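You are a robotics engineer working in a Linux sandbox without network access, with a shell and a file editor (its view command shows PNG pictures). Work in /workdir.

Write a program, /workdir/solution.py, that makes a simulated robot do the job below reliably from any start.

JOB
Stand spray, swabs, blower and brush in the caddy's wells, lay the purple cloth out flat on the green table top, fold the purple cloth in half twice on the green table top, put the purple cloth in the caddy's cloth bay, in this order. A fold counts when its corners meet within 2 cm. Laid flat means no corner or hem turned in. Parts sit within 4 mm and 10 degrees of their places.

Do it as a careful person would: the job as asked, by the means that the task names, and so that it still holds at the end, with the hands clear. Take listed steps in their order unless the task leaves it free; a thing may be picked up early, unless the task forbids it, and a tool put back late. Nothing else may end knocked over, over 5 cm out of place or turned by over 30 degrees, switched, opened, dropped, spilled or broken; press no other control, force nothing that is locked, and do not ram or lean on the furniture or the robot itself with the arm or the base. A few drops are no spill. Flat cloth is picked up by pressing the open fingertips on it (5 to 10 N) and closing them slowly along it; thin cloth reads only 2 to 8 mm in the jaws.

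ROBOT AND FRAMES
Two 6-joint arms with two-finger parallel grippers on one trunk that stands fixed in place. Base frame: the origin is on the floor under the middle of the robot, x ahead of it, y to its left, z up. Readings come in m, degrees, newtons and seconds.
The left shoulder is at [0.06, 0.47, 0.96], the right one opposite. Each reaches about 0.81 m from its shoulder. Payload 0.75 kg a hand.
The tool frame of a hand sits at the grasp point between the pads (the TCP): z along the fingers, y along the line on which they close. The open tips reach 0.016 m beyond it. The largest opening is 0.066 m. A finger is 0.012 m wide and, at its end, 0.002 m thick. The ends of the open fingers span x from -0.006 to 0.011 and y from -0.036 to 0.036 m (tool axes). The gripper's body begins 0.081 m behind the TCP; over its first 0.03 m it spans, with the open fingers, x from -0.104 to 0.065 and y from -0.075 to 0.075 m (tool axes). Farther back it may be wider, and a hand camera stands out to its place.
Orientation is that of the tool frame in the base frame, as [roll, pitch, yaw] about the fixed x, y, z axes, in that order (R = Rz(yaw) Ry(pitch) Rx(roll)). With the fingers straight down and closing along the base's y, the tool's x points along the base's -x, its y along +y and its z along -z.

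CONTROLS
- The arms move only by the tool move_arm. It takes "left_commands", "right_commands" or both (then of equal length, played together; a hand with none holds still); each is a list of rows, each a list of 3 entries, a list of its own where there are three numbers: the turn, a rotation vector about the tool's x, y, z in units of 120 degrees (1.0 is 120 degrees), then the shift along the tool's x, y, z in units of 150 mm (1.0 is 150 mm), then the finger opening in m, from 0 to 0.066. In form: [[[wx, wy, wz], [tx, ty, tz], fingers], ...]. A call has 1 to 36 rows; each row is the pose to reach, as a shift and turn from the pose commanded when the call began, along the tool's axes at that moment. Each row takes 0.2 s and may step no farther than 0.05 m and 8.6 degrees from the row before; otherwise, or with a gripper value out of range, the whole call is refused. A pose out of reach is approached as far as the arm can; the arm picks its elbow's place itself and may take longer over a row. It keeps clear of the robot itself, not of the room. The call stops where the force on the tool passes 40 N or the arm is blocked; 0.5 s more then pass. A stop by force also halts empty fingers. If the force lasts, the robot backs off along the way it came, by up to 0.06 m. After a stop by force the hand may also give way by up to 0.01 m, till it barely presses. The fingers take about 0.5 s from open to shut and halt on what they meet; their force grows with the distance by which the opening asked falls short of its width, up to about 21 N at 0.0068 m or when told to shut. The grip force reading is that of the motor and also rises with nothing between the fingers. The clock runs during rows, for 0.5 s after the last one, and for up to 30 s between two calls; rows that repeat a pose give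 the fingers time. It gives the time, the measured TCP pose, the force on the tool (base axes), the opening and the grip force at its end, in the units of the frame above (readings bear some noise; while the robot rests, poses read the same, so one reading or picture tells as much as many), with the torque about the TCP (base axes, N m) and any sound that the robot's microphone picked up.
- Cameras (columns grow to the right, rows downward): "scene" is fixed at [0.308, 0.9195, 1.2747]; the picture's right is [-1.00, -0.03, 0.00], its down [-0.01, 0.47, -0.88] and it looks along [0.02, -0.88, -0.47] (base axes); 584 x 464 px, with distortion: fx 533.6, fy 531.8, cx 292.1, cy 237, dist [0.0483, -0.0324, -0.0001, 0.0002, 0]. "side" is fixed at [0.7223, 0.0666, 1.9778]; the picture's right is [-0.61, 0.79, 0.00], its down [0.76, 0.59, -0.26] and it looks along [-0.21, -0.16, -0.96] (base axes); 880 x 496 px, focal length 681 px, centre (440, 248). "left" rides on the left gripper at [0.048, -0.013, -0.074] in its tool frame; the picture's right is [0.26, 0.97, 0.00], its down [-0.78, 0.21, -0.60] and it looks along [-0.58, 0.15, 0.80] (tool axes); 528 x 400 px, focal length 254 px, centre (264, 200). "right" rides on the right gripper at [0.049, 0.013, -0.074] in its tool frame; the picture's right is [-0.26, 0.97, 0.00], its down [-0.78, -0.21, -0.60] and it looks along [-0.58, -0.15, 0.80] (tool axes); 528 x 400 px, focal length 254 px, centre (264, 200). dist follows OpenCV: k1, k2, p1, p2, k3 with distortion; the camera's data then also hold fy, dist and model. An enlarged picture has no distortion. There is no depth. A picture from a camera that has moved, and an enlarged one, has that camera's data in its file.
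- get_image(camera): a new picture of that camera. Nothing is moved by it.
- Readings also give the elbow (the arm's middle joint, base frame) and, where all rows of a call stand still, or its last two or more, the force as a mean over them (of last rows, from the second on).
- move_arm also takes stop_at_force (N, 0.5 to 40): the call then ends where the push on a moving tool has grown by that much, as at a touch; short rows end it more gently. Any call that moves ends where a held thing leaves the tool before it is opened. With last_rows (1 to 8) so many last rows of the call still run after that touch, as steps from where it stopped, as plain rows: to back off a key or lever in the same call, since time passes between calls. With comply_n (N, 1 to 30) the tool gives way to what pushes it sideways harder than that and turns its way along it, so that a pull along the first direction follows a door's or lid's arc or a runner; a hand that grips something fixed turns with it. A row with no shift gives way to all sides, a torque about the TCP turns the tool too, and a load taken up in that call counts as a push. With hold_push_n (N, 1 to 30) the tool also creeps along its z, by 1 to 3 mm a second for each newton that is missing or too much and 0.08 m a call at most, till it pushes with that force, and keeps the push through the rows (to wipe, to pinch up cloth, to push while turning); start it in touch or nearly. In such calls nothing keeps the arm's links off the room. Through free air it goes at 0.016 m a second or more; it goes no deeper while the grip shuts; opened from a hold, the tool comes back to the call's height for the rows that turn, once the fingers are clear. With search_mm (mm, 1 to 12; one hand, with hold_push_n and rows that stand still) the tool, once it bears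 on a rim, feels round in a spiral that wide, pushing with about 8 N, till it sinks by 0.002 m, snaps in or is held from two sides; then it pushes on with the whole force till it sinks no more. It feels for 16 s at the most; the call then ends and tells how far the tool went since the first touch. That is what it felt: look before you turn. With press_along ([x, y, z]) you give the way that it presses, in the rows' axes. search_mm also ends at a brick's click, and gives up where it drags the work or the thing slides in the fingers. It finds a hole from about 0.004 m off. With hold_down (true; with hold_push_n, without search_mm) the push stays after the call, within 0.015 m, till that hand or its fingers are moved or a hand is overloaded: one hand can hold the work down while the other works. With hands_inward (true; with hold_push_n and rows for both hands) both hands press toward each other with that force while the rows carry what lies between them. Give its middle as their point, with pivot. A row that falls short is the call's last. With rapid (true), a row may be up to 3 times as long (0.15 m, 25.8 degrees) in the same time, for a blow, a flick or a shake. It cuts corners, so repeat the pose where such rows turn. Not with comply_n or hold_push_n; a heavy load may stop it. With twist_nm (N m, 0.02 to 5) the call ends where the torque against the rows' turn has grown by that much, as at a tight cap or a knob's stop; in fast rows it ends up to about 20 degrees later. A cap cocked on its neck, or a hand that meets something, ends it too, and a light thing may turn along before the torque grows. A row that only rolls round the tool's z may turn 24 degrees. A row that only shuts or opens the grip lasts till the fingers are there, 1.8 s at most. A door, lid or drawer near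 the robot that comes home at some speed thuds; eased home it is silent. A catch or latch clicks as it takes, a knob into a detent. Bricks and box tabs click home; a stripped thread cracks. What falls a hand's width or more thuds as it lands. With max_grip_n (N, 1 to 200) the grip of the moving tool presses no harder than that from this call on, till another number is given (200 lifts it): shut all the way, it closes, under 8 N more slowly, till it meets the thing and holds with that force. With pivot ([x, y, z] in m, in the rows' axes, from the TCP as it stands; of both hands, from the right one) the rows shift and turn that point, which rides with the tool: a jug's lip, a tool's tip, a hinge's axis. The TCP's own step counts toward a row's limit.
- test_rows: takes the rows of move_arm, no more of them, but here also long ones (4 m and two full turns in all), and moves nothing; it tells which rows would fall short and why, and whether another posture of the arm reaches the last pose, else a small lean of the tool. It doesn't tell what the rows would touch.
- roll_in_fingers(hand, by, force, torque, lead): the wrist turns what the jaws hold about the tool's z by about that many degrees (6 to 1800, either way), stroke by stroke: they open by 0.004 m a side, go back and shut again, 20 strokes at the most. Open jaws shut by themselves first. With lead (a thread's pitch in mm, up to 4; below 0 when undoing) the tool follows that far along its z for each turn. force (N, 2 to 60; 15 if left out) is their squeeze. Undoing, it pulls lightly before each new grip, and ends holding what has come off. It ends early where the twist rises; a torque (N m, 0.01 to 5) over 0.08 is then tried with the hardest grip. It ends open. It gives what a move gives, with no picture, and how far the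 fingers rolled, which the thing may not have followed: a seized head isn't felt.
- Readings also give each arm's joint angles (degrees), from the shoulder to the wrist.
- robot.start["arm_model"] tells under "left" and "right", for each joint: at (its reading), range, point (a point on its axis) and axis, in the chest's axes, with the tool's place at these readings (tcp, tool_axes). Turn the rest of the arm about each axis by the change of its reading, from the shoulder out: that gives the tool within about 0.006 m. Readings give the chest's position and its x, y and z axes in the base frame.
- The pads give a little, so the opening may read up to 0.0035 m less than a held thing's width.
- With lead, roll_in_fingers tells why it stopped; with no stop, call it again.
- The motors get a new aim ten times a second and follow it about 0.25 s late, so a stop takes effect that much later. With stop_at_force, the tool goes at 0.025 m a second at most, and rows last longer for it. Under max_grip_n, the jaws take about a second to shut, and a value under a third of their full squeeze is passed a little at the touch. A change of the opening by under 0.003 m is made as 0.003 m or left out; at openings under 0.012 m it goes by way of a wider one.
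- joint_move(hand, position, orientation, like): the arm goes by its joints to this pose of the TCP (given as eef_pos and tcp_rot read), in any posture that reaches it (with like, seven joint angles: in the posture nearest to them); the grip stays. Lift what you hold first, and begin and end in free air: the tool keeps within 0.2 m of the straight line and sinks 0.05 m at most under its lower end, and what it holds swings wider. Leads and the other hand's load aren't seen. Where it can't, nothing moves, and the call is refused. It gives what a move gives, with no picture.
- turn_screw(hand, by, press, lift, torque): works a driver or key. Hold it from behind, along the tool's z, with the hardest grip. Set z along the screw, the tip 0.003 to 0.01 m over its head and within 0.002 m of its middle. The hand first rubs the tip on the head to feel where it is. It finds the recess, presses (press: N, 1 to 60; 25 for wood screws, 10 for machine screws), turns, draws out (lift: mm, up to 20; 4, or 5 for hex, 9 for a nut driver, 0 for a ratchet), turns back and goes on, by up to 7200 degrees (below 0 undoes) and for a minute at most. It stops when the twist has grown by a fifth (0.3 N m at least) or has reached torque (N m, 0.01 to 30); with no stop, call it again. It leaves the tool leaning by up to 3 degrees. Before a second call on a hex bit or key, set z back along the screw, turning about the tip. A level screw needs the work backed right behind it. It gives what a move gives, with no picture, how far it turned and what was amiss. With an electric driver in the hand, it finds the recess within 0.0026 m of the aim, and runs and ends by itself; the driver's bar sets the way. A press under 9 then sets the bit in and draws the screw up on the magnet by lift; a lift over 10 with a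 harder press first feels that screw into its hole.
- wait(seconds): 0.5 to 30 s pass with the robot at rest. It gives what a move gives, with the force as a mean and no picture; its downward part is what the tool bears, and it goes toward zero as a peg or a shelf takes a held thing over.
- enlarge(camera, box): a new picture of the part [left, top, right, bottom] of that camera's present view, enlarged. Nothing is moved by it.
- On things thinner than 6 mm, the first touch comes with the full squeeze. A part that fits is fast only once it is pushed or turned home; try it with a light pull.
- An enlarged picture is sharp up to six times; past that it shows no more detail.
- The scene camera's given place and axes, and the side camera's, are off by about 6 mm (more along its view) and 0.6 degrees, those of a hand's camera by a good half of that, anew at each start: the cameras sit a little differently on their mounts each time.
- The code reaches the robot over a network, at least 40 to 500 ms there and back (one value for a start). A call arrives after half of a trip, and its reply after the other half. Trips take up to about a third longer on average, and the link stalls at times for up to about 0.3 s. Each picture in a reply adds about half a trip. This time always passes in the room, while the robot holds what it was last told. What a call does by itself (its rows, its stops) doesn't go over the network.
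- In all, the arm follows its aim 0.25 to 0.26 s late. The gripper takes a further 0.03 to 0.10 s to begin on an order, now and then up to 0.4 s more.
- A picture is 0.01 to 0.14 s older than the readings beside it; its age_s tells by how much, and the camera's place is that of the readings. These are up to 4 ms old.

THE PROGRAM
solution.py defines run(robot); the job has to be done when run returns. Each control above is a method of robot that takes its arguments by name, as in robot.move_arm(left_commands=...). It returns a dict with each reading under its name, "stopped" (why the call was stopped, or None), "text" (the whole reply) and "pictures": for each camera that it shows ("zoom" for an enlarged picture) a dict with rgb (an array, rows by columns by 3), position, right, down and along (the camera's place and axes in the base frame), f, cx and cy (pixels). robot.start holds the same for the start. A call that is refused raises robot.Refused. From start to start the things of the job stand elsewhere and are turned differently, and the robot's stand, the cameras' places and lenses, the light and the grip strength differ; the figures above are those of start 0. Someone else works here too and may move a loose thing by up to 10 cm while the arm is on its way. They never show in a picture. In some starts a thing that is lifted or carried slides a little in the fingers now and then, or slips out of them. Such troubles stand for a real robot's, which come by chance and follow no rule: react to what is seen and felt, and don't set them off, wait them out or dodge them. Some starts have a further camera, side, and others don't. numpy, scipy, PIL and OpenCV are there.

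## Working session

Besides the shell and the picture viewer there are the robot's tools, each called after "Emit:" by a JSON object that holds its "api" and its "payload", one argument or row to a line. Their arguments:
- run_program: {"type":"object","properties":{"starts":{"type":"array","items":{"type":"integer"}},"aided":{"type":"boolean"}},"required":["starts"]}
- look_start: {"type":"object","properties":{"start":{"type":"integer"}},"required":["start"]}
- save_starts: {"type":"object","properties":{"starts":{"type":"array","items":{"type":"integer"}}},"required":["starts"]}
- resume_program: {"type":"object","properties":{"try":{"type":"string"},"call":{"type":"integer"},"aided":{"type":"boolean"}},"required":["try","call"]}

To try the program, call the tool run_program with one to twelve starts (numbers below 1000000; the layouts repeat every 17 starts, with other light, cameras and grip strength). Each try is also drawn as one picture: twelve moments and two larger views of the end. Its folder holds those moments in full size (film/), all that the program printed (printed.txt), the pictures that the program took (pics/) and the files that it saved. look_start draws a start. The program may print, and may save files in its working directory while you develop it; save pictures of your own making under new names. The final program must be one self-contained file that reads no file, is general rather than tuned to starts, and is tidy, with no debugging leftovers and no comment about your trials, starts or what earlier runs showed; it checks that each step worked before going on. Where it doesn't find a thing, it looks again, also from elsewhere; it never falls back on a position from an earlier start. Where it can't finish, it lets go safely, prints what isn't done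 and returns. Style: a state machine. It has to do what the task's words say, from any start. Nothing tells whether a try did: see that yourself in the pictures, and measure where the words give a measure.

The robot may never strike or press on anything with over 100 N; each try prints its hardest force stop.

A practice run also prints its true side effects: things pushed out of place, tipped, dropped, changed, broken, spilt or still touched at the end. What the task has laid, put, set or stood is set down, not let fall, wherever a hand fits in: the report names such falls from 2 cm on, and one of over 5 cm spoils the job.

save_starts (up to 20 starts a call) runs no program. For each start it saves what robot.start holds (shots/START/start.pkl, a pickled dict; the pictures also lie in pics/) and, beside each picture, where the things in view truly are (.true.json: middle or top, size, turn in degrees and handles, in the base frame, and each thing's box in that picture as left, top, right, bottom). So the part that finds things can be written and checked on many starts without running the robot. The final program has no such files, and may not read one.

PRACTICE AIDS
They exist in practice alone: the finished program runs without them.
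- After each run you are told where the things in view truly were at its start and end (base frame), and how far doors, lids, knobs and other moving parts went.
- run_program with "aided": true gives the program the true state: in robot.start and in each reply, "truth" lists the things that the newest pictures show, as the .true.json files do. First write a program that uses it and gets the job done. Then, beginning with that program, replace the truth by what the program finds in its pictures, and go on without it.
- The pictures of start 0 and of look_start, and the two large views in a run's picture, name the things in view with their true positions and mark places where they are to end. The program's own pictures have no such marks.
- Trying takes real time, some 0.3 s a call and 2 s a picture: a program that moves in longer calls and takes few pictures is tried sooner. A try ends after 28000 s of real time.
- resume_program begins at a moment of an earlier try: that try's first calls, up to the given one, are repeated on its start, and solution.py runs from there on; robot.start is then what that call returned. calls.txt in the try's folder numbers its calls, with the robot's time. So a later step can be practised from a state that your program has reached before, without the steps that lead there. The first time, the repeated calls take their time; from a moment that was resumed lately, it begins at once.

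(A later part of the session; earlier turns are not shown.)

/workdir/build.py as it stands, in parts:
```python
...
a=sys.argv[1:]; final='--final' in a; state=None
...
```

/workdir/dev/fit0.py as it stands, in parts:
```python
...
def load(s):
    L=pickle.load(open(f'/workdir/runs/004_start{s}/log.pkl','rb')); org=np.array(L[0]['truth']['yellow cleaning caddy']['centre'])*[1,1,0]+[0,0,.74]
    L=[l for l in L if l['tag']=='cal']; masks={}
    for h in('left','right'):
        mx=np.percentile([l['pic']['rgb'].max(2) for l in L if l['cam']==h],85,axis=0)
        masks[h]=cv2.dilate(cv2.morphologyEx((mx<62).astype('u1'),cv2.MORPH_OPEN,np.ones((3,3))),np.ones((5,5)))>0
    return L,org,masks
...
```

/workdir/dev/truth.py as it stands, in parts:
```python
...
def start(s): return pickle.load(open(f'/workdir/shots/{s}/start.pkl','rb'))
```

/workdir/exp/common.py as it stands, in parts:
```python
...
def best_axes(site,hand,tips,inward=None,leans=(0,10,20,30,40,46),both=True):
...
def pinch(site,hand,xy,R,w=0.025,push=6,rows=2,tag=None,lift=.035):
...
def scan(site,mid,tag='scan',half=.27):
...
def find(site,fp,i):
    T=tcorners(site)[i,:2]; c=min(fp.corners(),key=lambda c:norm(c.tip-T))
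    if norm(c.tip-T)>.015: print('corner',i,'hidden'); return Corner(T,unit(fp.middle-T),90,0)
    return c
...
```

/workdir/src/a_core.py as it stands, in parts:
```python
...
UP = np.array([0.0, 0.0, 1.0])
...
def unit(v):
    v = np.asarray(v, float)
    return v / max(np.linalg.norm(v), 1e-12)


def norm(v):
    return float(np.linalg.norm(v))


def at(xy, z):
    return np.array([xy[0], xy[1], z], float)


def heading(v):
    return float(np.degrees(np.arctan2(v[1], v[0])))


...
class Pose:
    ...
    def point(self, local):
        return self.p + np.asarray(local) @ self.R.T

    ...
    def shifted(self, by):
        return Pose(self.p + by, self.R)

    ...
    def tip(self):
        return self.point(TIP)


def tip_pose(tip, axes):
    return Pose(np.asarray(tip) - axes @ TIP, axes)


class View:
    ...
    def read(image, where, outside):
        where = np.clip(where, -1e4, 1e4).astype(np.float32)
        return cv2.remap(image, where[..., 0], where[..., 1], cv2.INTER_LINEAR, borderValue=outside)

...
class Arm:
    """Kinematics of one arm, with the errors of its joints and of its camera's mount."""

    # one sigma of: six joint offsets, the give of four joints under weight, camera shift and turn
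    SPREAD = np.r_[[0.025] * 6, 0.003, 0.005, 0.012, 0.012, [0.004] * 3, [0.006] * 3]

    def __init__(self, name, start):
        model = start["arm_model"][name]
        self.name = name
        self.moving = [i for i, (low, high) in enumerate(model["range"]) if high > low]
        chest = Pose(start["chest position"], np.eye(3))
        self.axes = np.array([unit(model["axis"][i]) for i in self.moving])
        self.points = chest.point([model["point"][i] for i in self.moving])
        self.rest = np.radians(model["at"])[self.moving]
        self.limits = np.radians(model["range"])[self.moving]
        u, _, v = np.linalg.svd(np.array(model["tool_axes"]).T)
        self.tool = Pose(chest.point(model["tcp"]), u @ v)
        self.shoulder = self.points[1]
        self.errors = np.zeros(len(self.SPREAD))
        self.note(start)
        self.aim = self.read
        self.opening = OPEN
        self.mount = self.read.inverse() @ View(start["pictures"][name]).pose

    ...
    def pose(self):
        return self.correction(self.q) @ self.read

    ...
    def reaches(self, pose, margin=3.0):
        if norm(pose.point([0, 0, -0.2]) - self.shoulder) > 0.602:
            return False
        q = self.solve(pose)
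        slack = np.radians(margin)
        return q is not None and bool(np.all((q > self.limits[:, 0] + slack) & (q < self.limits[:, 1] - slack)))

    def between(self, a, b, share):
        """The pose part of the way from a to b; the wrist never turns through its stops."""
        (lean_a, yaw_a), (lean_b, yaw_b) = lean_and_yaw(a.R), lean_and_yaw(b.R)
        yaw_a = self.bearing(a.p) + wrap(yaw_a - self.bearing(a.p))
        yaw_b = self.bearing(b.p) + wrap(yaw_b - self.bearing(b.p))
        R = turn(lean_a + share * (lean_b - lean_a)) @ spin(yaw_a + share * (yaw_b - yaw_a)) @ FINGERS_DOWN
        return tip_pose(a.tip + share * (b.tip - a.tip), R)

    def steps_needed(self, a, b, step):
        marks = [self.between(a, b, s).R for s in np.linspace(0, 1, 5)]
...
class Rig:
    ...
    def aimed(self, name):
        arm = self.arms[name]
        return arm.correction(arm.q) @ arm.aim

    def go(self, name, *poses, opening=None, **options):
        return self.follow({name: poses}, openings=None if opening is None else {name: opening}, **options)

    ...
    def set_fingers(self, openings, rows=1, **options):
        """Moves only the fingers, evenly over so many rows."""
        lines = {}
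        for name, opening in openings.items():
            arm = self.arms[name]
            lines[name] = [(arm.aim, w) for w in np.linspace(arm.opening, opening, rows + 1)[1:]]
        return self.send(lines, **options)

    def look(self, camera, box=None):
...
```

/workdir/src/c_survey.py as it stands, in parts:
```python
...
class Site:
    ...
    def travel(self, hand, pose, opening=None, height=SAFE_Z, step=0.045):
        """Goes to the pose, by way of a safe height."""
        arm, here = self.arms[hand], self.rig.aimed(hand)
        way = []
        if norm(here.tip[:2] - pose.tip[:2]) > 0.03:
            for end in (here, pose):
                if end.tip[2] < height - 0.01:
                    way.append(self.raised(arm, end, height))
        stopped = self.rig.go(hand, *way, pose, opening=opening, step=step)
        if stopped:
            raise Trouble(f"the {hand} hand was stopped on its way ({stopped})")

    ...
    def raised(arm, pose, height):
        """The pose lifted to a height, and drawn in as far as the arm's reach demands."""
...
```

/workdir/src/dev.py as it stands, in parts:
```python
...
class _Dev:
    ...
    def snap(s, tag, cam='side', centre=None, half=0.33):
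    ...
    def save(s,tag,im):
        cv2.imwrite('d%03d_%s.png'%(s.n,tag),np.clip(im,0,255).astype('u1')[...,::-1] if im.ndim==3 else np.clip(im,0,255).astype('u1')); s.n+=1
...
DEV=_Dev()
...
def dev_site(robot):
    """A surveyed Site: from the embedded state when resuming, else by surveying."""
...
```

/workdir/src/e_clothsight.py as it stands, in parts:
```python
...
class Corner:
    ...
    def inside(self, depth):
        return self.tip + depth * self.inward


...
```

```bash
cd /workdir && cat src/e_clothsight.py src/dev.py exp/common.py exp/e3.py build.py
```

```text
# ------------------------------------------------------------------ seeing the cloth

CLOTH_Z = TABLE_Z + 0.002


def purpleness(rgb):
    """Near 1 on the cloth, 0 off it, passing through one half at its edge."""
    f = cv2.GaussianBlur(rgb.astype(np.float32), (0, 0), 0.6)
    tint = (0.5 * (f[..., 0] + f[..., 2]) - f[..., 1]) / (f.sum(2) + 20)
    near = ndimage.binary_dilation(ndimage.binary_opening(is_purple(rgb)), iterations=2)
    return np.clip(0.5 + (tint - 0.012) / 0.08, 0, 1) * near


class Corner:
    """A point of the cloth's outline that sticks out."""

    def __init__(self, tip, inward, angle, quality):
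        self.tip, self.inward, self.angle, self.quality = tip, inward, angle, quality

    def inside(self, depth):
        return self.tip + depth * self.inward


class Footprint:
    """Where the cloth lies: the part of a level plane that no view shows bare."""

    def __init__(self, views, middle, half, cell=0.001, z=CLOTH_Z):
        self.cell, self.origin, self.z = cell, np.asarray(middle)[:2] - half, z
        steps = np.arange(int(2 * half / cell)) * cell
        grid = np.stack(np.broadcast_arrays(self.origin[0] + steps[None], self.origin[1] + steps[:, None], z), -1)
        self.layers = np.array([view.sample(purpleness(view.rgb), grid) for view in views])
        self.seen = np.array([view.sample(~view.hidden, grid) > 0.99 for view in views])
        self.pictures = [view.sample(view.rgb, grid) for view in views]
        self.known = self.seen.any(0)
        level = np.where(self.seen, self.layers, 1).min(0) * self.known
        labels, count = ndimage.label(level > 0.5)
        sizes = np.bincount(labels.ravel())[1:]
        self.mask = ndimage.binary_fill_holes(labels == 1 + sizes.argmax()) if count else labels > 0
        self.area = self.mask.sum() * cell ** 2
        self.found = self.area > 3e-4
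        if self.found:
            contour = max(cv2.findContours(np.uint8(self.mask), cv2.RETR_EXTERNAL, cv2.CHAIN_APPROX_NONE)[0], key=len)
            self.outline = self.evenly(self.origin + contour[:, 0] * cell)
            self.middle = self.origin + np.array(ndimage.center_of_mass(self.mask))[::-1] * cell

    @staticmethod
    def evenly(points):
        """The closed line again, counter-clockwise, with a point every millimetre."""
        points = ndimage.gaussian_filter1d(points, 1.0, axis=0, mode="wrap")
        if cv2.contourArea(np.float32(points), True) < 0:
            points = points[::-1]
        points = np.r_[points, points[:1]]
        length = np.r_[0, np.cumsum(np.linalg.norm(np.diff(points, axis=0), axis=1))]
        marks = np.arange(0, length[-1], 0.001)
        return np.c_[np.interp(marks, length, points[:, 0]), np.interp(marks, length, points[:, 1])]

    def read(self, image, points):
        cells = (np.asarray(points, float) - self.origin) / self.cell
        return ndimage.map_coordinates(np.asarray(image, np.float32), [cells[..., 1], cells[..., 0]], order=1)

    @property
    def whole(self):
        """Whether the outline runs everywhere against something that was seen."""
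        return self.read(ndimage.binary_erosion(self.known, iterations=3), self.outline).mean() > 0.995

    def corners(self, leg=22):
        """The points that stick out, the likeliest true corner first."""
        line, count = self.outline, len(self.outline)
        before, after = line - np.roll(line, 12, 0), np.roll(line, -12, 0) - line
        bend = np.arctan2(before[:, 0] * after[:, 1] - before[:, 1] * after[:, 0], (before * after).sum(1))
        peaks = np.nonzero((bend > 0.7) & (bend == ndimage.maximum_filter1d(bend, 21, mode="wrap")))[0]
        corners = []
        for i in peaks:
            sides, crooked = [], 0.0
            for sign in (-1, 1):
                points = line[(i + sign * np.arange(4, leg + 1)) % count]
                way = np.linalg.svd(points - points.mean(0))[2][0]
                way *= np.sign(way @ (points[-1] - points[0]))
                crooked = max(crooked, np.std((points - points.mean(0)) @ [way[1], -way[0]]))
                sides.append((points.mean(0), way))
            (p, a), (q, b) = sides
            angle = np.degrees(np.arccos(np.clip(a @ b, -1, 1)))
            if not 30 < angle < 140:
                continue
            tip, inward = p + a * np.linalg.solve(np.c_[a, -b], q - p)[0], unit(a + b)
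            blunt = np.linalg.norm(line - tip, axis=1).min()
            corner = Corner(tip, inward, angle, 0.0)
            corner.blunt, corner.crooked = blunt, crooked
            corner.raised, corner.uneven = self.raised(tip, a, b), self.uneven(tip, a, b)
            corner.quality = float(np.exp(-0.5 * (((angle - 90) / 12) ** 2 + (max(blunt - 0.002, 0) / 0.002) ** 2
                                                  + (crooked / 0.0012) ** 2 + (corner.raised / 0.004) ** 2
                                                  + (corner.uneven / 0.08) ** 2)))
            corners.append(corner)
        return sorted(corners, key=lambda c: -c.quality)

    def raised(self, tip, a, b):
        """How much the views disagree about a corner's two edges: they agree only at the table's level."""
        worst = 0.0
        for along, other in ((a, b), (b, a)):
            out = -unit(other - along * (other @ along))
            strip = tip + np.arange(0.002, 0.02, 0.002)[:, None, None] * along + np.arange(-0.003, 0.015, 0.001)[:, None] * out
            widths = [self.read(layer, strip).sum(1).mean() * 0.001
                      for layer, seen in zip(self.layers, self.seen) if self.read(seen, strip).min() > 0.5]
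            if widths:
                worst = max(worst, np.ptp(widths))
        return worst

    def uneven(self, tip, a, b):
        """How much the shade varies within a corner; a single flat layer is evenly lit."""
        u, v = np.meshgrid(*[np.arange(0.004, 0.024, 0.001)] * 2)
        patch = tip + u[..., None] * a + v[..., None] * b
        shades = [self.read(cv2.GaussianBlur(picture[..., 1], (0, 0), 1.0), patch)
                  for picture, seen in zip(self.pictures, self.seen) if self.read(seen, patch).min() > 0.5]
        return float(np.median([s.std() / (s.mean() + 5) for s in shades])) if shades else 0.1
import pickle as _pickle, base64 as _b64, zlib as _zlib
np.set_printoptions(precision=4, suppress=True, linewidth=220)
class _Dev:
    def __init__(s): s.truth={}; s.n=0; s.log=[]; s.t=0
    def attach(s, robot):
        s.robot=robot; s.fixed=None
        for t in robot.start.get('truth',[]): s.truth[t['name']]=t
    def show(s,*a): print(*a, flush=True)
    def snap(s, tag, cam='side', centre=None, half=0.33):
        p=s.fixed.get(cam)
        if p is None: return
        v=View(dict(p,rgb=np.zeros((1,1,3),'u1'))); H,W=p['shape']
        c=np.array(centre if centre is not None else s.centre)
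        q=v.project(np.array([c+[a*half*.75,b*half*.75,z] for a in(-1,1) for b in(-1,1) for z in ((0,) if cam=='side' else (0,.3))]))
        lo=np.clip(q.min(0),0,[W,H]); hi=np.clip(q.max(0),0,[W,H])
        r=s.robot.enlarge(camera=cam,box=[int(lo[0]),int(lo[1]),int(hi[0]),int(hi[1])])
        for t in r.get('truth',[]): s.truth[t['name']]=t
        z=View(r['pictures']['zoom']); im=z.rgb
        if cam=='side':
            g=np.linspace(half,-half,440); im=z.sample(im,np.stack(np.broadcast_arrays(c[0]+g[:,None],c[1]+g[None],.745),-1))
        else: im=cv2.resize(im,(556,440))
        s.save(tag,im)
        t=s.truth.get('purple cloth')
        if t and 'truth' in r: print('  snap',s.n-1,tag,np.array(t['own_corners']).tolist(),t['lies_open'],t['top_z'],{k:v for k,v in t.items() if k not in('name','centre','corners','top_z','own_corners','lies_open','box')})
    def save(s,tag,im):
        cv2.imwrite('d%03d_%s.png'%(s.n,tag),np.clip(im,0,255).astype('u1')[...,::-1] if im.ndim==3 else np.clip(im,0,255).astype('u1')); s.n+=1
    def view(s,tag,v,**extra):
        d=dict(png=cv2.imencode('.png',v.rgb)[1],p=v.pose.p,R=v.pose.R,f=v.f,centre=v.centre,hidden=np.packbits(v.hidden),truth=dict(s.truth),**extra)
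        if hasattr(v,'hand'): d.update(hp=v.hand.p,hR=v.hand.R,q=v.q,width=v.width,arm=v.arm.name,rp=v.read.p,rR=v.read.R)
        s.t+=1; s.keep('v%03d_%s'%(s.t,tag),d)
    def keep(s,name,obj):
        open(name+'.pkl','wb').write(_pickle.dumps(obj))
DEV=_Dev()
def dev_state(site):
    st=site.rig.robot.start if not hasattr(site,'start0') else site.start0
    st0={k:v for k,v in st.items() if k not in('pictures','text')}; st0['pictures']={c:dict({k:v for k,v in p.items() if k!='rgb'},shape=p['rgb'].shape[:2] if 'shape' not in p else p['shape'],rgb=np.zeros((1,1,3),'u1')) for c,p in st['pictures'].items()}
    return dict(start=st0,errors={h:a.errors for h,a in site.arms.items()},caddy=site.caddy.place,table=(site.table.low,site.table.high),fingers={h:np.packbits(m) for h,m in site.fingers.items()})
def dev_site(robot):
    """A surveyed Site: from the embedded state when resuming, else by surveying."""
    DEV.attach(robot)
    if STATE is None or robot.start.get('time_s',1)==0:
        DEV.fixed={c:dict({k:v for k,v in p.items() if k!='rgb'},shape=p['rgb'].shape[:2]) for c,p in robot.start['pictures'].items()}
        site=Site(Rig(robot)); site.survey(); DEV.keep('state',dev_state(site))
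    else:
        S=_pickle.loads(_zlib.decompress(_b64.b64decode(STATE))); now=robot.start
        for h in HANDS: S['start']['pictures'][h]['rgb']=np.zeros((400,528,3),'u1')
        class _R: start=S['start']
        rig=Rig(_R); rig.robot=robot
        if 'left_eef_pos' not in now: now=robot.wait(seconds=.5)
        rig.note(now); site=Site(rig); site.start0=S['start']; DEV.fixed=S['start']['pictures']
        for h,a in rig.arms.items():
            a.errors=S['errors'][h]; a.aim=a.read; a.opening=OPEN if a.width>.06 else (0.0 if now[h+'_finger_force']>3 or a.width<.008 else a.width)
            site.fingers[h]=np.unpackbits(S['fingers'][h])[:400*528].reshape(400,528)>0
        site.caddy=Caddy(*S['caddy']); site.table=Table.__new__(Table); site.table.low,site.table.high=S['table']; DEV.keep('state',S)
    DEV.centre=np.array([(site.table.low[0]+site.table.high[0])/2-.03,site.caddy.pose.p[1]-.44,.74])
    return site
def load_view(path):
    d=_pickle.load(open(path,'rb')); v=View.__new__(View); v.rgb=cv2.imdecode(d['png'],1); v.pose=Pose(d['p'],d['R']); v.f=d['f']; v.centre=d['centre']
    H,W=v.rgb.shape[:2]; v.hidden=np.unpackbits(d['hidden'])[:H*W].reshape(H,W)>0; v.d=d
    if 'hp' in d: v.hand=Pose(d['hp'],d['hR']); v.q=d['q']; v.width=d['width']; v.read=Pose(d['rp'],d['rR'])
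    return v
def dev_foot(tag,fp,site=None,marks=(),size=440):
    im=np.clip(np.where(fp.seen[0][...,None],fp.pictures[0],fp.pictures[-1])*1.25,0,255).astype('u1').copy()
    px=lambda p:tuple(np.round((np.asarray(p)[:2]-fp.origin)/fp.cell).astype(int))
    if fp.found:
        for p in fp.outline[::3]: cv2.circle(im,px(p),0,(255,255,255),-1)
    if site is not None and 'purple cloth' in DEV.truth:
        for p in DEV.mine(site,DEV.truth['purple cloth']['own_corners']): cv2.circle(im,px(p),5,(255,255,0),1)
    for a,b in marks: cv2.arrowedLine(im,px(a),px(b),(0,255,255),2,tipLength=.1)
    im=np.ascontiguousarray(im.transpose(1,0,2)[::-1,::-1]); n=im.shape[0]
    for c in (fp.corners() if fp.found else []):
        q=n-1-np.array(px(c.tip))[::-1]; cv2.putText(im,'%d'%(c.quality*100),tuple(int(t) for t in q-[6,4]),0,.5,(255,40,40),2 if c.quality>.2 else 1)
    DEV.save(tag,cv2.resize(im,(size,size),interpolation=cv2.INTER_AREA))
def _mine(site,p):
    if 'yellow cleaning caddy' in DEV.truth: c=DEV.truth['yellow cleaning caddy']['centre']
    else: c=np.round((site.caddy.place[:2]-[0,.04])/.05)*.05+[0,.04]
    return site.caddy.pose.point(np.array(p)-[c[0],c[1],.74])
DEV.mine=_mine; DEV.foot=dev_foot
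def tcorners(site): return DEV.mine(site,DEV.truth['purple cloth']['own_corners'])
def best_axes(site,hand,tips,inward=None,leans=(0,10,20,30,40,46),both=True):
    arm=site.arms[hand]; b=arm.bearing(tips[0])
    for lean in leans:
        yaws=[b] if inward is None else sorted([inward,inward+180][:1+both],key=lambda y:abs(wrap(y-b)))
        for yaw in yaws:
            for sg in (1,-1):
                R=hand_axes(yaw,lean*sg)
                if all(site.allows(hand,tip_pose(at(t,TABLE_Z-.005),R),tip_pose(at(t,TABLE_Z+.05),R)) for t in tips) and (R@(HAND_BODY-TIP).T)[2].min()>.012: return R
    raise Trouble('no axes')
def pinch(site,hand,xy,R,w=0.025,push=6,rows=2,tag=None,lift=.035):
    rig=site.rig; arm=site.arms[hand]
    above=tip_pose(at(xy,TABLE_Z+.05),R); site.travel(hand,above,opening=w,height=TABLE_Z+.12)
    low=tip_pose(at(xy,TABLE_Z+.008),R); rig.go(hand,low,step=.02); rig.settle(hand,low)
    r=rig.send({hand:[(arm.aim,w)]*5},hold_push_n=push,press_along=(-UP@arm.aim.R).tolist()); t0=arm.pose.tip
    if tag: DEV.save(tag+'_pre',rig.look(hand).rgb)
    r=rig.set_fingers({hand:0},rows=rows,hold_push_n=push,press_along=(-UP@arm.aim.R).tolist()); t1=arm.pose.tip
    rig.go(hand,rig.aimed(hand).shifted(UP*lift),step=.02); arm.aim=arm.read
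    print('pinch',hand,'off',((t0-low.tip)*1000).round(),((t1-low.tip)*1000).round(),((arm.pose.tip-low.tip)*1000).round(),arm.width,arm.squeeze,rig.reply['stopped'])
    if tag: DEV.save(tag+'_post',rig.look(hand).rgb)
    return arm.squeeze>10
def overhead(site,hand,target,offset,height):
    arm=site.arms[hand]; line=arm.mount.R@unit([0,.2,1])
    for h in np.arange(height,.25,-.04):
        eye=at(target[:2]+offset*h,TABLE_Z+h); look=unit(at(target,TABLE_Z)-eye)
        for sp in (150,120,90,-90,-120,-150,0):
            R=hand_axes(arm.bearing(eye)+sp); d=R@line
            R=turn(unit(np.cross(d,look))*np.arccos(d@look))@R; pose=Pose(eye-R@arm.mount.p,R)
            if site.allows(hand,pose): return pose
def scan(site,mid,tag='scan',half=.27):
    views=[]
    ring=np.array([at(mid[:2]+half*direction(a),TABLE_Z) for a in range(0,360,45)])
    for a in (180,300,60):
        pose=overhead(site,'right',mid,.27*direction(a)+[-.08,0],.5)
        site.travel('right',pose,opening=OPEN); views.append(site.look('right',ring)); 
    DEV.truth.update({t['name']:t for t in site.rig.robot.wait(seconds=.5).get('truth',[])})
    for v in views: DEV.view(tag,v)
    fp=Footprint(views,mid,half); DEV.foot(tag,fp,site)
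    T=tcorners(site)
    print(tag,'area %.2f'%(fp.area/.09),fp.whole,'open',DEV.truth['purple cloth']['lies_open'],T.round(3).tolist())
    for c in fp.corners():
        d=np.linalg.norm(T[:,:2]-c.tip,axis=1); c.true=d.argmin() if d.min()<.012 else None
        if c.quality>.1 or c.true is not None: print('    ',c.true,c.tip.round(3),'q%.2f a%.0f b%.1f c%.1f r%.1f u%.3f d%.1f'%(c.quality,c.angle,c.blunt*1e3,c.crooked*1e3,c.raised*1e3,c.uneven,d.min()*1e3))
    return fp
def find(site,fp,i):
    T=tcorners(site)[i,:2]; c=min(fp.corners(),key=lambda c:norm(c.tip-T))
    if norm(c.tip-T)>.015: print('corner',i,'hidden'); return Corner(T,unit(fp.middle-T),90,0)
    return c
def pull(site,c,to,inward=None,high=.04,tag=None):
    g=c.inside(.027); R=best_axes(site,'right',[g],heading(c.inward))
    if not pinch(site,'right',g,R,tag=tag): site.rig.set_fingers({'right':OPEN}); return False
    inward=c.inward if inward is None else inward
    flip=wrap(lean_and_yaw(R)[1]-heading(c.inward)); e=np.array(to)+.027*inward
    R2=best_axes(site,'right',[e],heading(inward)+flip,both=False)
    site.rig.go('right',tip_pose(at((g*2+e)/3,TABLE_Z+high),R),tip_pose(at(e,TABLE_Z+.03),R2),tip_pose(at(e,TABLE_Z+.008),R2),step=.03)
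    site.rig.set_fingers({'right':.03}); site.rig.go('right',tip_pose(at(e,TABLE_Z+.08),R2))
    return True
def run(robot):
    site=dev_site(robot); rig=site.rig; DEV.snap('s')
    fp=scan(site,np.array([.58,-.22]))
    pull(site,find(site,fp,2),[.38,-.44],direction(45))
    fp=scan(site,fp.middle)
    pull(site,find(site,fp,0),[.66,-.12],direction(225))
    fp=scan(site,fp.middle)
    pull(site,find(site,fp,1),[.36,-.14],direction(-45))
    fp=scan(site,fp.middle)
    pull(site,find(site,fp,3),[.68,-.42],direction(135))
    fp=scan(site,fp.middle)
"""build.py [--final] [--state run_dir] [exp.py]: joins src/ into solution.py"""
import sys,glob,re,base64,zlib,pickle
a=sys.argv[1:]; final='--final' in a; state=None
if '--state' in a: state=base64.b64encode(zlib.compress(open(a[a.index('--state')+1]+'/state.pkl','rb').read())).decode()
exp=[x for x in a if x.endswith('.py')]
parts=[open(f).read().rstrip()+'\n' for f in sorted(glob.glob('/workdir/src/[a-z]_*.py'))]
s='\n\n'.join(parts)
if final: s=''.join(l for l in s.splitlines(True) if not l.rstrip().endswith('# DEV'))
else:
    s+='\n\nSTATE=%r\n'%state+open('/workdir/src/dev.py').read()
    for e in exp: s+='\n\n'+open(e).read()
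open('/workdir/solution.py','w').write(s); compile(s,'solution.py','exec'); print('built',len(s.splitlines()),'lines')
```

View /workdir/start0/pics/000_side.png

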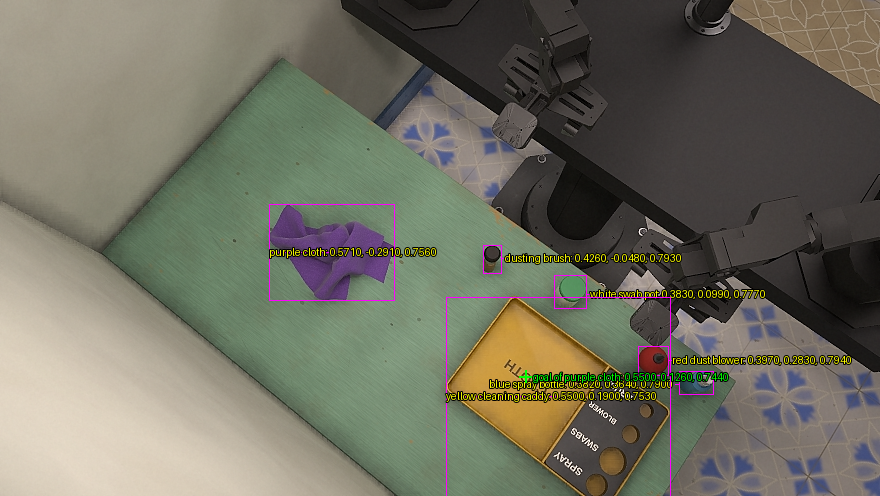

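```bash
cd /workdir && cat runs/009_start3/printed.txt | tail -30; ls runs/009_start3; cat dev/show.sh dev/mont.py dev/truth.py; cat shots/3/pics/*side*.true.json 2>/dev/null | head -c 3500; ls shots/3 shots/3/*
```

```text
  snap 0 s [[0.579, -0.1, 0.75], [0.541, -0.179, 0.741], [0.562, -0.341, 0.741], [0.681, -0.206, 0.741]] 0.24 0.79 {}
Traceback (most recent call last):
  File "solution.py", line 1007, in run
    fp=scan(site,np.array([.58,-.22]))
  File "solution.py", line 980, in scan
    site.travel('right',pose,opening=OPEN); views.append(site.look('right',ring));
    ~~~~~~~~~~~^^^^^^^^^^^^^^^^^^^^^^^^^^^
  File "solution.py", line 654, in travel
    stopped = self.rig.go(hand, *way, pose, opening=opening, step=step)
  File "solution.py", line 359, in go
    return self.follow({name: poses}, openings=None if opening is None else {name: opening}, **options)
           ~~~~~~~~~~~^^^^^^^^^^^^^^^^^^^^^^^^^^^^^^^^^^^^^^^^^^^^^^^^^^^^^^^^^^^^^^^^^^^^^^^^^^^^^^^^^
  File "solution.py", line 342, in follow
    raise Trouble(f"the {name} hand's way leads out of its reach")
<run_path>.Trouble: the right hand's way leads out of its reach
calls.txt
d000_s.png
film
film.png
pics
printed.txt
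solution.py
state.pkl
#!/bin/bash
# show.sh run_dir cols scale [glob]
python3 /workdir/dev/mont.py /workdir/dev/m.png $2 $3 $(ls /workdir/runs/$1/${4:-d*}.png)
import sys,cv2,numpy as np,os
# usage: mont.py out cols scale files...
out,cols,sc=sys.argv[1],int(sys.argv[2]),float(sys.argv[3])
ims=[]
for f in sys.argv[4:]:
    im=cv2.imread(f); im=cv2.resize(im,None,fx=sc,fy=sc,interpolation=cv2.INTER_AREA if sc<1 else cv2.INTER_CUBIC)
    cv2.putText(im,os.path.basename(f)[:-4],(3,14),0,0.45,(0,255,255),1); ims.append(im)
H=max(i.shape[0] for i in ims);W=max(i.shape[1] for i in ims)
ims=[cv2.copyMakeBorder(i,0,H-i.shape[0],0,W-i.shape[1],0) for i in ims]
while len(ims)%cols: ims.append(np.zeros_like(ims[0]))
cv2.imwrite(out,np.vstack([np.hstack(ims[i:i+cols]) for i in range(0,len(ims),cols)]))
import json,glob,pickle,numpy as np
def truth(s):
    out={}
    for f in glob.glob(f'/workdir/shots/{s}/pics/*.true.json'):
        for t in json.load(open(f))['things']:
            out[t['name']]=t
    return out
def start(s): return pickle.load(open(f'/workdir/shots/{s}/start.pkl','rb'))
{"time_s": 0.0, "things": [{"name": "blue spray bottle", "centre": [0.345, 0.308, 0.79], "size": [0.034, 0.034, 0.1], "yaw": 56.0, "tilt": 0, "foot_top_z": [0.74, 0.84], "box": [328, 72, 348, 104]}, {"name": "white swab pot", "centre": [0.314, 0.147, 0.777], "size": [0.046, 0.046, 0.074], "yaw": -174.0, "tilt": 0, "foot_top_z": [0.74, 0.814], "box": [333, 143, 359, 175]}, {"name": "red dust blower", "centre": [0.334, 0.236, 0.794], "size": [0.049, 0.047, 0.108], "yaw": -68.0, "tilt": 0, "foot_top_z": [0.74, 0.848], "box": [331, 104, 354, 133]}, {"name": "dusting brush", "centre": [0.306, 0.041, 0.793], "size": [0.029, 0.028, 0.106], "yaw": -149.0, "tilt": 0, "foot_top_z": [0.74, 0.846], "box": [346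, 190, 362, 207]}, {"name": "purple cloth", "centre": [0.588, -0.215, 0.753], "corners": [[0.526, -0.133, 0.743], [0.562, -0.341, 0.741], [0.676, -0.274, 0.741], [0.579, -0.1, 0.75]], "top_z": 0.79, "own_corners": [[0.579, -0.1, 0.75], [0.541, -0.179, 0.741], [0.562, -0.341, 0.741], [0.681, -0.206, 0.741]], "lies_open": 0.24, "box": [485, 230, 578, 341]}, {"name": "green table top", "top": [0.536, -0.108, 0.74], "size": [1.056, 0.503], "yaw": 90.0}, {"name": "caddy's cloth bay", "top": [0.5, 0.126, 0.744], "size": [0.202, 0.202], "yaw": -90.0}, {"name": "yellow cleaning caddy", "centre": [0.5, 0.19, 0.753], "size": [0.34, 0.21, 0.026], "yaw": -90.0, "tilt": 0, "foot_top_z": [0.74, 0.766], "box": [358, 38, 494, 205]}]}shots/3/start.pkl

shots/3:
pics
start.pkl

shots/3/pics:
000_left.json
000_left.png
000_left.true.json
000_right.json
000_right.png
000_right.true.json
000_scene.json
000_scene.png
000_scene.true.json
000_side.json
000_side.png
000_side.true.json
```

```bash
cd /workdir && python3 - <<'E'
import re
s=open('src/a_core.py').read()
s=s.replace('''        return tip_pose(a.tip + share * (b.tip - a.tip), R)

''','''        return self.drawn_in(tip_pose(a.tip + share * (b.tip - a.tip), R))

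    def drawn_in(self, pose):
        """The pose, or the nearest one at the same height that the arm is long enough for."""
        wrist = pose.point([0, 0, -self.HAND]) - self.shoulder
        spare = np.sqrt(max(self.LENGTH ** 2 - wrist[2] ** 2, 0.01)) - norm(wrist[:2])
        return pose.shifted(at(min(spare, 0) * unit(wrist[:2]), 0))

''')
s=s.replace('''        if norm(pose.point([0, 0, -0.2]) - self.shoulder) > 0.602:
            return False''','''        if norm(pose.point([0, 0, -self.HAND]) - self.shoulder) > self.LENGTH:
            return False''')
s=s.replace('''    # one sigma of: six joint''','''    LENGTH, HAND = 0.601, 0.2
    # one sigma of: six joint''')
open('src/a_core.py','w').write(s)
s=open('src/c_survey.py').read()
s=s.replace('way.append(self.raised(arm, end, height))','way.append(arm.drawn_in(end.shifted(UP * (height - end.tip[2]))))')
s=re.sub(r'    @staticmethod\n    def raised.*?return pose\n\n','',s,flags=re.S)
open('src/c_survey.py','w').write(s)
import pickle
st=pickle.load(open('shots/3/start.pkl','rb'))
print(st['arm_model']['right'])
E
python3 build.py --state runs/007_start3 exp/common.py exp/e3.py
```

```text
{'at': [50.96, 10.98, 0.0, 81.33, 0.0, 88.63, 50.69], 'range': [[-175.0, 175.0], [-104.0, 70.0], [0.0, 0.0], [2.0, 178.0], [-175.0, 175.0], [-105.0, 126.0], [-175.0, 175.0]], 'point': [[0.06, -0.47, -0.048], [0.06, -0.47, 0.0], [0.06, -0.47, 0.0], [0.1328, -0.3802, 0.2832], [0.2587, -0.225, 0.2751], [0.3216, -0.1474, 0.2711], [0.3205, -0.1487, 0.1664]], 'axis': [[0.0, 0.0, 1.0], [-0.7767, 0.6298, 0.0], [0.0, 0.0, 0.0], [-0.7767, 0.6298, 0.0], [0.6293, 0.7761, -0.0401], [-0.7767, 0.6298, -0.0001], [-0.0101, -0.0127, -0.9999]], 'slides': [False, False, False, False, False, False, False], 'tcp': [0.3196, -0.1499, 0.0714], 'tool_axes':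 [[-0.9999, -0.0038, 0.0094], [-0.004, 0.9999, -0.0126], [-0.0094, -0.0126, -0.9999]]}
built 1012 lines
```

Emit:
{"api": "resume_program", "payload": {
  "try": "007_start3",
  "call": 39,
  "aided": true
}}

```text
start 3: the program ran to its end; ended at 187 s after 75 calls; force stops 0; side effects: none; picture: runs/010_start3/film.png
truly, at the start (base frame, m): blue spray bottle middle [0.345, 0.308, 0.79], turned 56.0 degrees; white swab pot middle [0.314, 0.147, 0.777], turned -174.0 degrees; red dust blower middle [0.334, 0.236, 0.794], turned -68.0 degrees; dusting brush middle [0.306, 0.041, 0.793], turned -149.0 degrees; purple cloth middle [0.588, -0.215, 0.753], its own corners [[0.579, -0.1, 0.75], [0.541, -0.179, 0.741], [0.562, -0.341, 0.741], [0.681, -0.206, 0.741]], 24% lying open; green table top top [0.536, -0.108, 0.74], turned 90.0 degrees; caddy's cloth bay top [0.5, 0.126, 0.744], turned -90.0 degrees; yellow cleaning caddy middle [0.5, 0.19, 0.753], turned -90.0 degrees
truly, at the end (base frame, m): blue spray bottle middle [0.345, 0.308, 0.79], turned 56.0 degrees; white swab pot middle [0.314, 0.147, 0.777], turned -174.0 degrees; red dust blower middle [0.334, 0.236, 0.794], turned -68.0 degrees; dusting brush middle [0.306, 0.041, 0.793], turned -149.0 degrees; purple cloth middle [0.527, -0.28, 0.748], its own corners [[0.59, -0.15, 0.746], [0.528, -0.192, 0.741], [0.394, -0.449, 0.742], [0.668, -0.326, 0.746]], 41% lying open; green table top top [0.536, -0.108, 0.74], turned 90.0 degrees; caddy's cloth bay top [0.5, 0.126, 0.744], turned -90.0 degrees; yellow cleaning caddy middle [0.5, 0.19, 0.753], turned -90.0 degrees
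  snap 0 s [[0.579, -0.1, 0.75], [0.541, -0.179, 0.741], [0.562, -0.341, 0.741], [0.681, -0.206, 0.741]] 0.24 0.79 {}
scan area 0.25 True open 0.24 [[0.576, -0.098, 0.75], [0.538, -0.177, 0.741], [0.559, -0.339, 0.741], [0.678, -0.204, 0.741]]
     2 [ 0.564 -0.335] q0.90 a90 b1.7 c0.4 r1.1 u0.012 d6.3
     None [ 0.699 -0.219] q0.14 a102 b3.0 c0.8 r5.8 u0.025 d25.6
     0 [ 0.585 -0.092] q0.00 a47 b4.9 c0.9 r3.2 u0.063 d10.1
pinch right off [ 2. -1. -5.] [ 5. -1. -5.] [-2. -3.  7.] 0.0017 31.4 None
scan area 0.40 True open 0.4 [[0.597, -0.147, 0.749], [0.528, -0.192, 0.741], [0.376, -0.437, 0.748], [0.66, -0.319, 0.748]]
     3 [ 0.662 -0.316] q0.30 a95 b1.4 c0.1 r5.8 u0.019 d3.3
     None [ 0.541 -0.148] q0.13 a105 b0.7 c0.5 r4.4 u0.085 d45.4
     2 [ 0.377 -0.437] q0.00 a32 b6.0 c0.5 r0.0 u0.054 d1.5
     0 [ 0.605 -0.146] q0.00 a38 b8.1 c0.4 r5.6 u0.115 d7.8
pinch right off [ 2.  2. -5.] [ 4.  2. -5.] [-5. -4. -1.] 0.0017 4.8 None
scan area 0.42 True open 0.4 [[0.594, -0.148, 0.746], [0.528, -0.19, 0.741], [0.376, -0.436, 0.748], [0.66, -0.319, 0.748]]
     3 [ 0.665 -0.317] q0.57 a96 b1.5 c0.1 r3.5 u0.016 d5.6
     2 [ 0.38  -0.432] q0.00 a40 b3.2 c0.4 r2.5 u0.130 d5.6
corner 1 hidden
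pinch right off [ 1.  1. -4.] [ 1.  2. -4.] [-5. -1. 10.] 0.0023 3.3 None
scan area 0.41 True open 0.39 [[0.586, -0.148, 0.747], [0.525, -0.191, 0.741], [0.375, -0.435, 0.747], [0.658, -0.317, 0.748]]
     3 [ 0.664 -0.316] q0.43 a93 b1.6 c0.2 r5.0 u0.019 d5.8
     2 [ 0.38  -0.432] q0.00 a44 b2.7 c0.4 r2.1 u0.123 d6.3
pinch right off [ 3. -0. -4.] [ 4. -1. -5.] [-4. -4.  3.] 0.0 24.4 None
scan area 0.44 True open 0.41 [[0.587, -0.148, 0.746], [0.525, -0.19, 0.741], [0.391, -0.446, 0.742], [0.665, -0.324, 0.746]]
     3 [ 0.672 -0.323] q0.49 a82 b2.0 c0.2 r3.6 u0.024 d6.6
     2 [ 0.397 -0.443] q0.28 a74 b1.1 c0.2 r1.3 u0.061 d6.8
```

```bash
cd /workdir && dev/show.sh 010_start3 3 1.0 && cat runs/010_start3/calls.txt | tail -80 | cut -c1-200
```

```text
35 47.1 s move_arm
36 47.2 s get_image
37 49.2 s move_arm
38 49.3 s get_image
39 51.9 s move_arm
40 52.0 s enlarge
41 58.1 s move_arm
42 58.1 s enlarge
43 60.0 s move_arm
44 60.1 s enlarge
45 61.9 s move_arm
46 62.0 s enlarge
47 63.1 s wait
48 68.7 s move_arm
49 69.9 s move_arm
50 70.7 s move_arm
51 71.5 s move_arm
52 72.3 s move_arm
53 73.9 s move_arm
54 75.5 s move_arm
55 76.6 s move_arm
56 79.0 s move_arm
57 80.0 s move_arm
58 81.0 s move_arm
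59 86.2 s move_arm
60 86.3 s enlarge
61 94.1 s move_arm
62 96.5 s move_arm
63 96.6 s enlarge
64 98.2 s move_arm
65 98.3 s enlarge
66 99.6 s wait
67 104.6 s move_arm
68 105.8 s move_arm
69 106.5 s move_arm
70 107.3 s move_arm
71 108.1 s move_arm
72 109.7 s move_arm
73 115.7 s move_arm
74 116.8 s move_arm
75 118.0 s move_arm
76 124.5 s move_arm
77 124.6 s enlarge
78 126.4 s move_arm
79 126.5 s enlarge
80 128.3 s move_arm
81 128.4 s enlarge
82 129.6 s wait
83 133.8 s move_arm
84 135.0 s move_arm
85 135.9 s move_arm
86 137.4 s move_arm
87 143.8 s move_arm
88 144.8 s move_arm
89 146.0 s move_arm
90 150.2 s move_arm
91 150.3 s enlarge
92 152.2 s move_arm
93 152.2 s enlarge
94 154.3 s move_arm
95 154.4 s enlarge
96 155.5 s wait
97 162.4 s move_arm
98 163.6 s move_arm
99 164.4 s move_arm
100 165.2 s move_arm
101 166.0 s move_arm
102 167.6 s move_arm
103 169.0 s move_arm
104 170.0 s move_arm
105 172.2 s move_arm
106 173.2 s move_arm
107 174.2 s move_arm
108 181.4 s move_arm
109 181.5 s enlarge
110 183.3 s move_arm
111 183.4 s enlarge
112 185.2 s move_arm
113 185.4 s enlarge
114 186.6 s wait
```

View /workdir/dev/m.png

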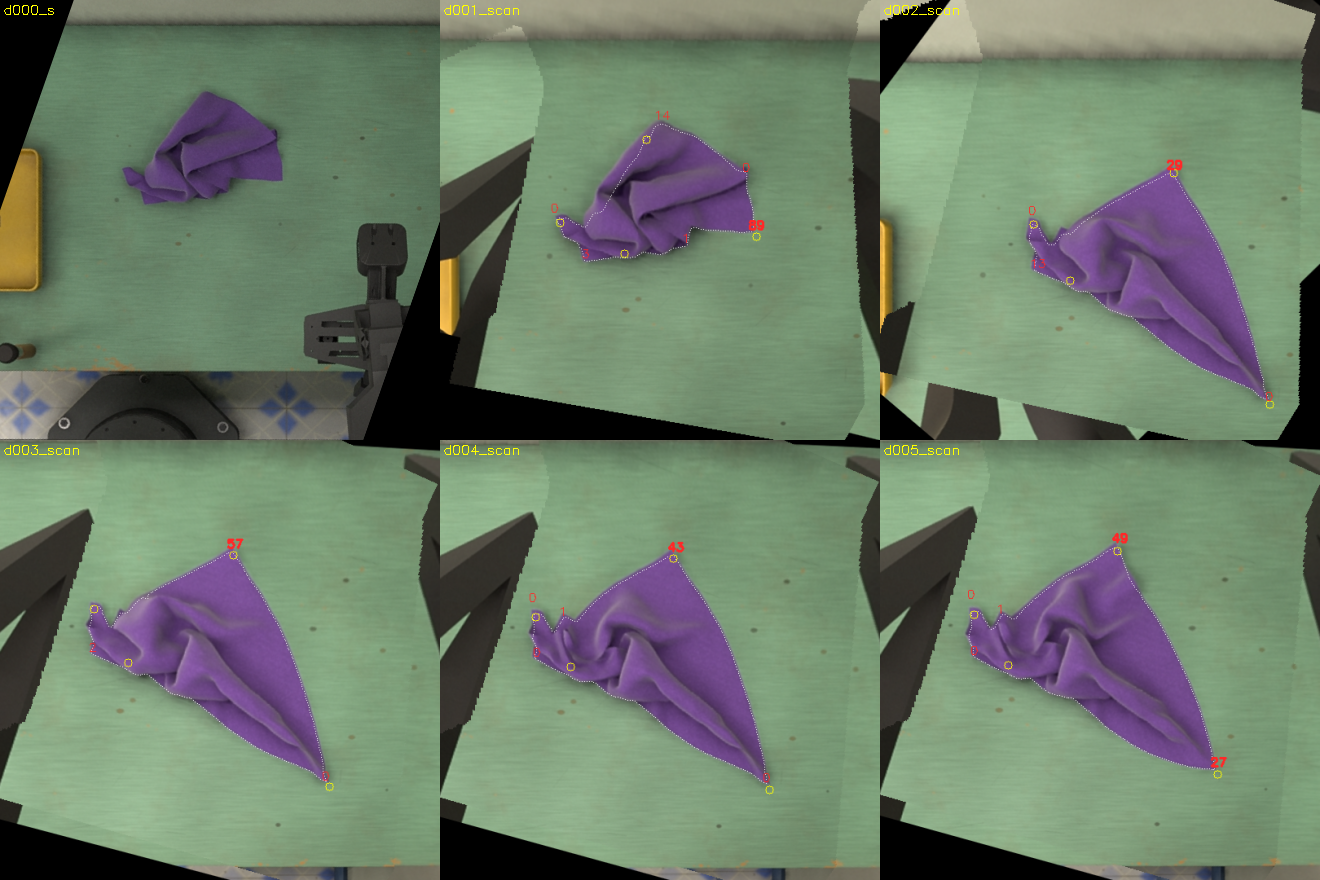

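```bash
cd /workdir && cat > exp/e4.py <<'E'
def brief(r):
    t=r['text']; 
    print('   |',' ; '.join(l for l in t.splitlines() if not l.startswith(('left_','chest','right_joint','right_elbow','right_tcp','right_ft_t','truth')))[:700])
def run(robot):
    site=dev_site(robot); rig=site.rig
    fp=scan(site,np.array([.55,-.25]))
    send=rig.send
    def s2(*a,**k):
        r=send(*a,**k); brief(r); return r
    rig.send=s2
    c=find(site,fp,0); g=c.inside(.027); R=best_axes(site,'right',[g],heading(c.inward))
    pinch(site,'right',g,R,tag='c0')
    rig.go('right',rig.aimed('right').shifted(UP*.05)); DEV.snap('up'); DEV.save('h',rig.look('right').rgb)
    rig.go('right',rig.aimed('right').shifted(UP*-.05)); rig.set_fingers({'right':.03})
    c=find(site,fp,3); g=c.inside(.027); R=best_axes(site,'right',[g],heading(c.inward))
    pinch(site,'right',g,R,tag='c3')
    rig.go('right',rig.aimed('right').shifted(UP*.05)); DEV.snap('up'); DEV.save('h',rig.look('right').rgb)
E
python3 build.py --state runs/007_start3 exp/common.py exp/e4.py
```

```text
built 1018 lines
```

Emit:
{"api": "resume_program", "payload": {
  "try": "010_start3",
  "call": 59,
  "aided": true
}}

```text
start 3: the program ran to its end; ended at 126 s after 33 calls; force stops 0; side effects: none; picture: runs/011_start3/film.png
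truly, at the start (base frame, m): blue spray bottle middle [0.345, 0.308, 0.79], turned 56.0 degrees; white swab pot middle [0.314, 0.147, 0.777], turned -174.0 degrees; red dust blower middle [0.334, 0.236, 0.794], turned -68.0 degrees; dusting brush middle [0.306, 0.041, 0.793], turned -149.0 degrees; purple cloth middle [0.588, -0.215, 0.753], its own corners [[0.579, -0.1, 0.75], [0.541, -0.179, 0.741], [0.562, -0.341, 0.741], [0.681, -0.206, 0.741]], 24% lying open; green table top top [0.536, -0.108, 0.74], turned 90.0 degrees; caddy's cloth bay top [0.5, 0.126, 0.744], turned -90.0 degrees; yellow cleaning caddy middle [0.5, 0.19, 0.753], turned -90.0 degrees
truly, at the end (base frame, m): blue spray bottle middle [0.345, 0.308, 0.79], turned 56.0 degrees; white swab pot middle [0.314, 0.147, 0.777], turned -174.0 degrees; red dust blower middle [0.334, 0.236, 0.794], turned -68.0 degrees; dusting brush middle [0.306, 0.041, 0.793], turned -149.0 degrees; purple cloth middle [0.53, -0.279, 0.749], its own corners [[0.593, -0.137, 0.748], [0.531, -0.194, 0.741], [0.394, -0.451, 0.743], [0.668, -0.328, 0.746]], 42% lying open; green table top top [0.536, -0.108, 0.74], turned 90.0 degrees; caddy's cloth bay top [0.5, 0.126, 0.744], turned -90.0 degrees; yellow cleaning caddy middle [0.5, 0.19, 0.753], turned -90.0 degrees
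finger_force: 18.3 ; right joints allow a turn about the tool's z of: [150.0, -190.0]
  snap 3 up [[0.592, -0.155, 0.812], [0.531, -0.194, 0.741], [0.379, -0.44, 0.748], [0.663, -0.321, 0.748]] 0.39 0.816 {}
   | time_s: 110.3 ; right_eef_pos: [0.5885, -0.151, 0.7926] ; right_ft_force: [-0.4, -0.8, 1.6] ; right_gripper_width: 0.0017 ; right_finger_force: 18.2 ; right joints allow a turn about the tool's z of: [150.0, -200.0]
   | time_s: 111.3 ; right_eef_pos: [0.5883, -0.1503, 0.7902] ; right_ft_force: [2.2, 1.3, 2.5] ; right_mean force: [0.8, 0.29, 2.16] ; right_gripper_width: 0.0298 ; right_finger_force: 0.1 ; right joints allow a turn about the tool's z of: [150.0, -200.0]
   | time_s: 113.8 ; right_eef_pos: [0.6434, -0.3103, 0.8282] ; right_ft_force: [1.7, 0.8, 3.0] ; right_gripper_width: 0.0249 ; right_finger_force: 0.0 ; right joints allow a turn about the tool's z of: [140.0, -200.0]
   | time_s: 114.9 ; right_eef_pos: [0.644, -0.3085, 0.7868] ; right_ft_force: [-1.0, -0.3, 2.0] ; right_gripper_width: 0.0249 ; right_finger_force: 0.1 ; right joints allow a turn about the tool's z of: [140.0, -200.0]
   | time_s: 115.7 ; right_eef_pos: [0.6395, -0.3115, 0.7633] ; right_ft_force: [-0.3, -0.5, 2.8] ; right_gripper_width: 0.0249 ; right_finger_force: 0.0 ; right joints allow a turn about the tool's z of: [140.0, -200.0]
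   | time_s: 117.3 ; right_eef_pos: [0.6413, -0.3117, 0.759] ; right_ft_force: [-4.9, -0.8, 10.1] ; right_mean force: [-2.53, -0.89, 6.54] ; right_gripper_width: 0.0249 ; right_finger_force: 0.2 ; right joints allow a turn about the tool's z of: [140.0, -210.0]
   | time_s: 123.7 ; right_eef_pos: [0.6422, -0.3118, 0.7591] ; right_ft_force: [-5.8, -2.3, 7.7] ; right_mean force: [-6.14, -2.18, 8.57] ; right_gripper_width: 0.0006 ; right_finger_force: 1.8 ; right joints allow a turn about the tool's z of: [140.0, -210.0]
   | time_s: 124.7 ; right_eef_pos: [0.6336, -0.3149, 0.7695] ; right_ft_force: [15.2, 5.0, -3.7] ; right_gripper_width: 0.0 ; right_finger_force: 0.2 ; right joints allow a turn about the tool's z of: [140.0, -200.0]
pinch right off [ 2.  1. -4.] [ 3.  1. -4.] [-7. -2.  6.] 0.0 0.2 None
   | time_s: 125.8 ; right_eef_pos: [0.6316, -0.3158, 0.8153] ; right_ft_force: [2.3, -0.2, -3.2] ; right_gripper_width: 0.0 ; right_finger_force: 0.0 ; right joints allow a turn about the tool's z of: [140.0, -200.0]
  snap 7 up [[0.593, -0.137, 0.748], [0.531, -0.194, 0.741], [0.394, -0.451, 0.743], [0.668, -0.328, 0.746]] 0.42 0.785 {}
```

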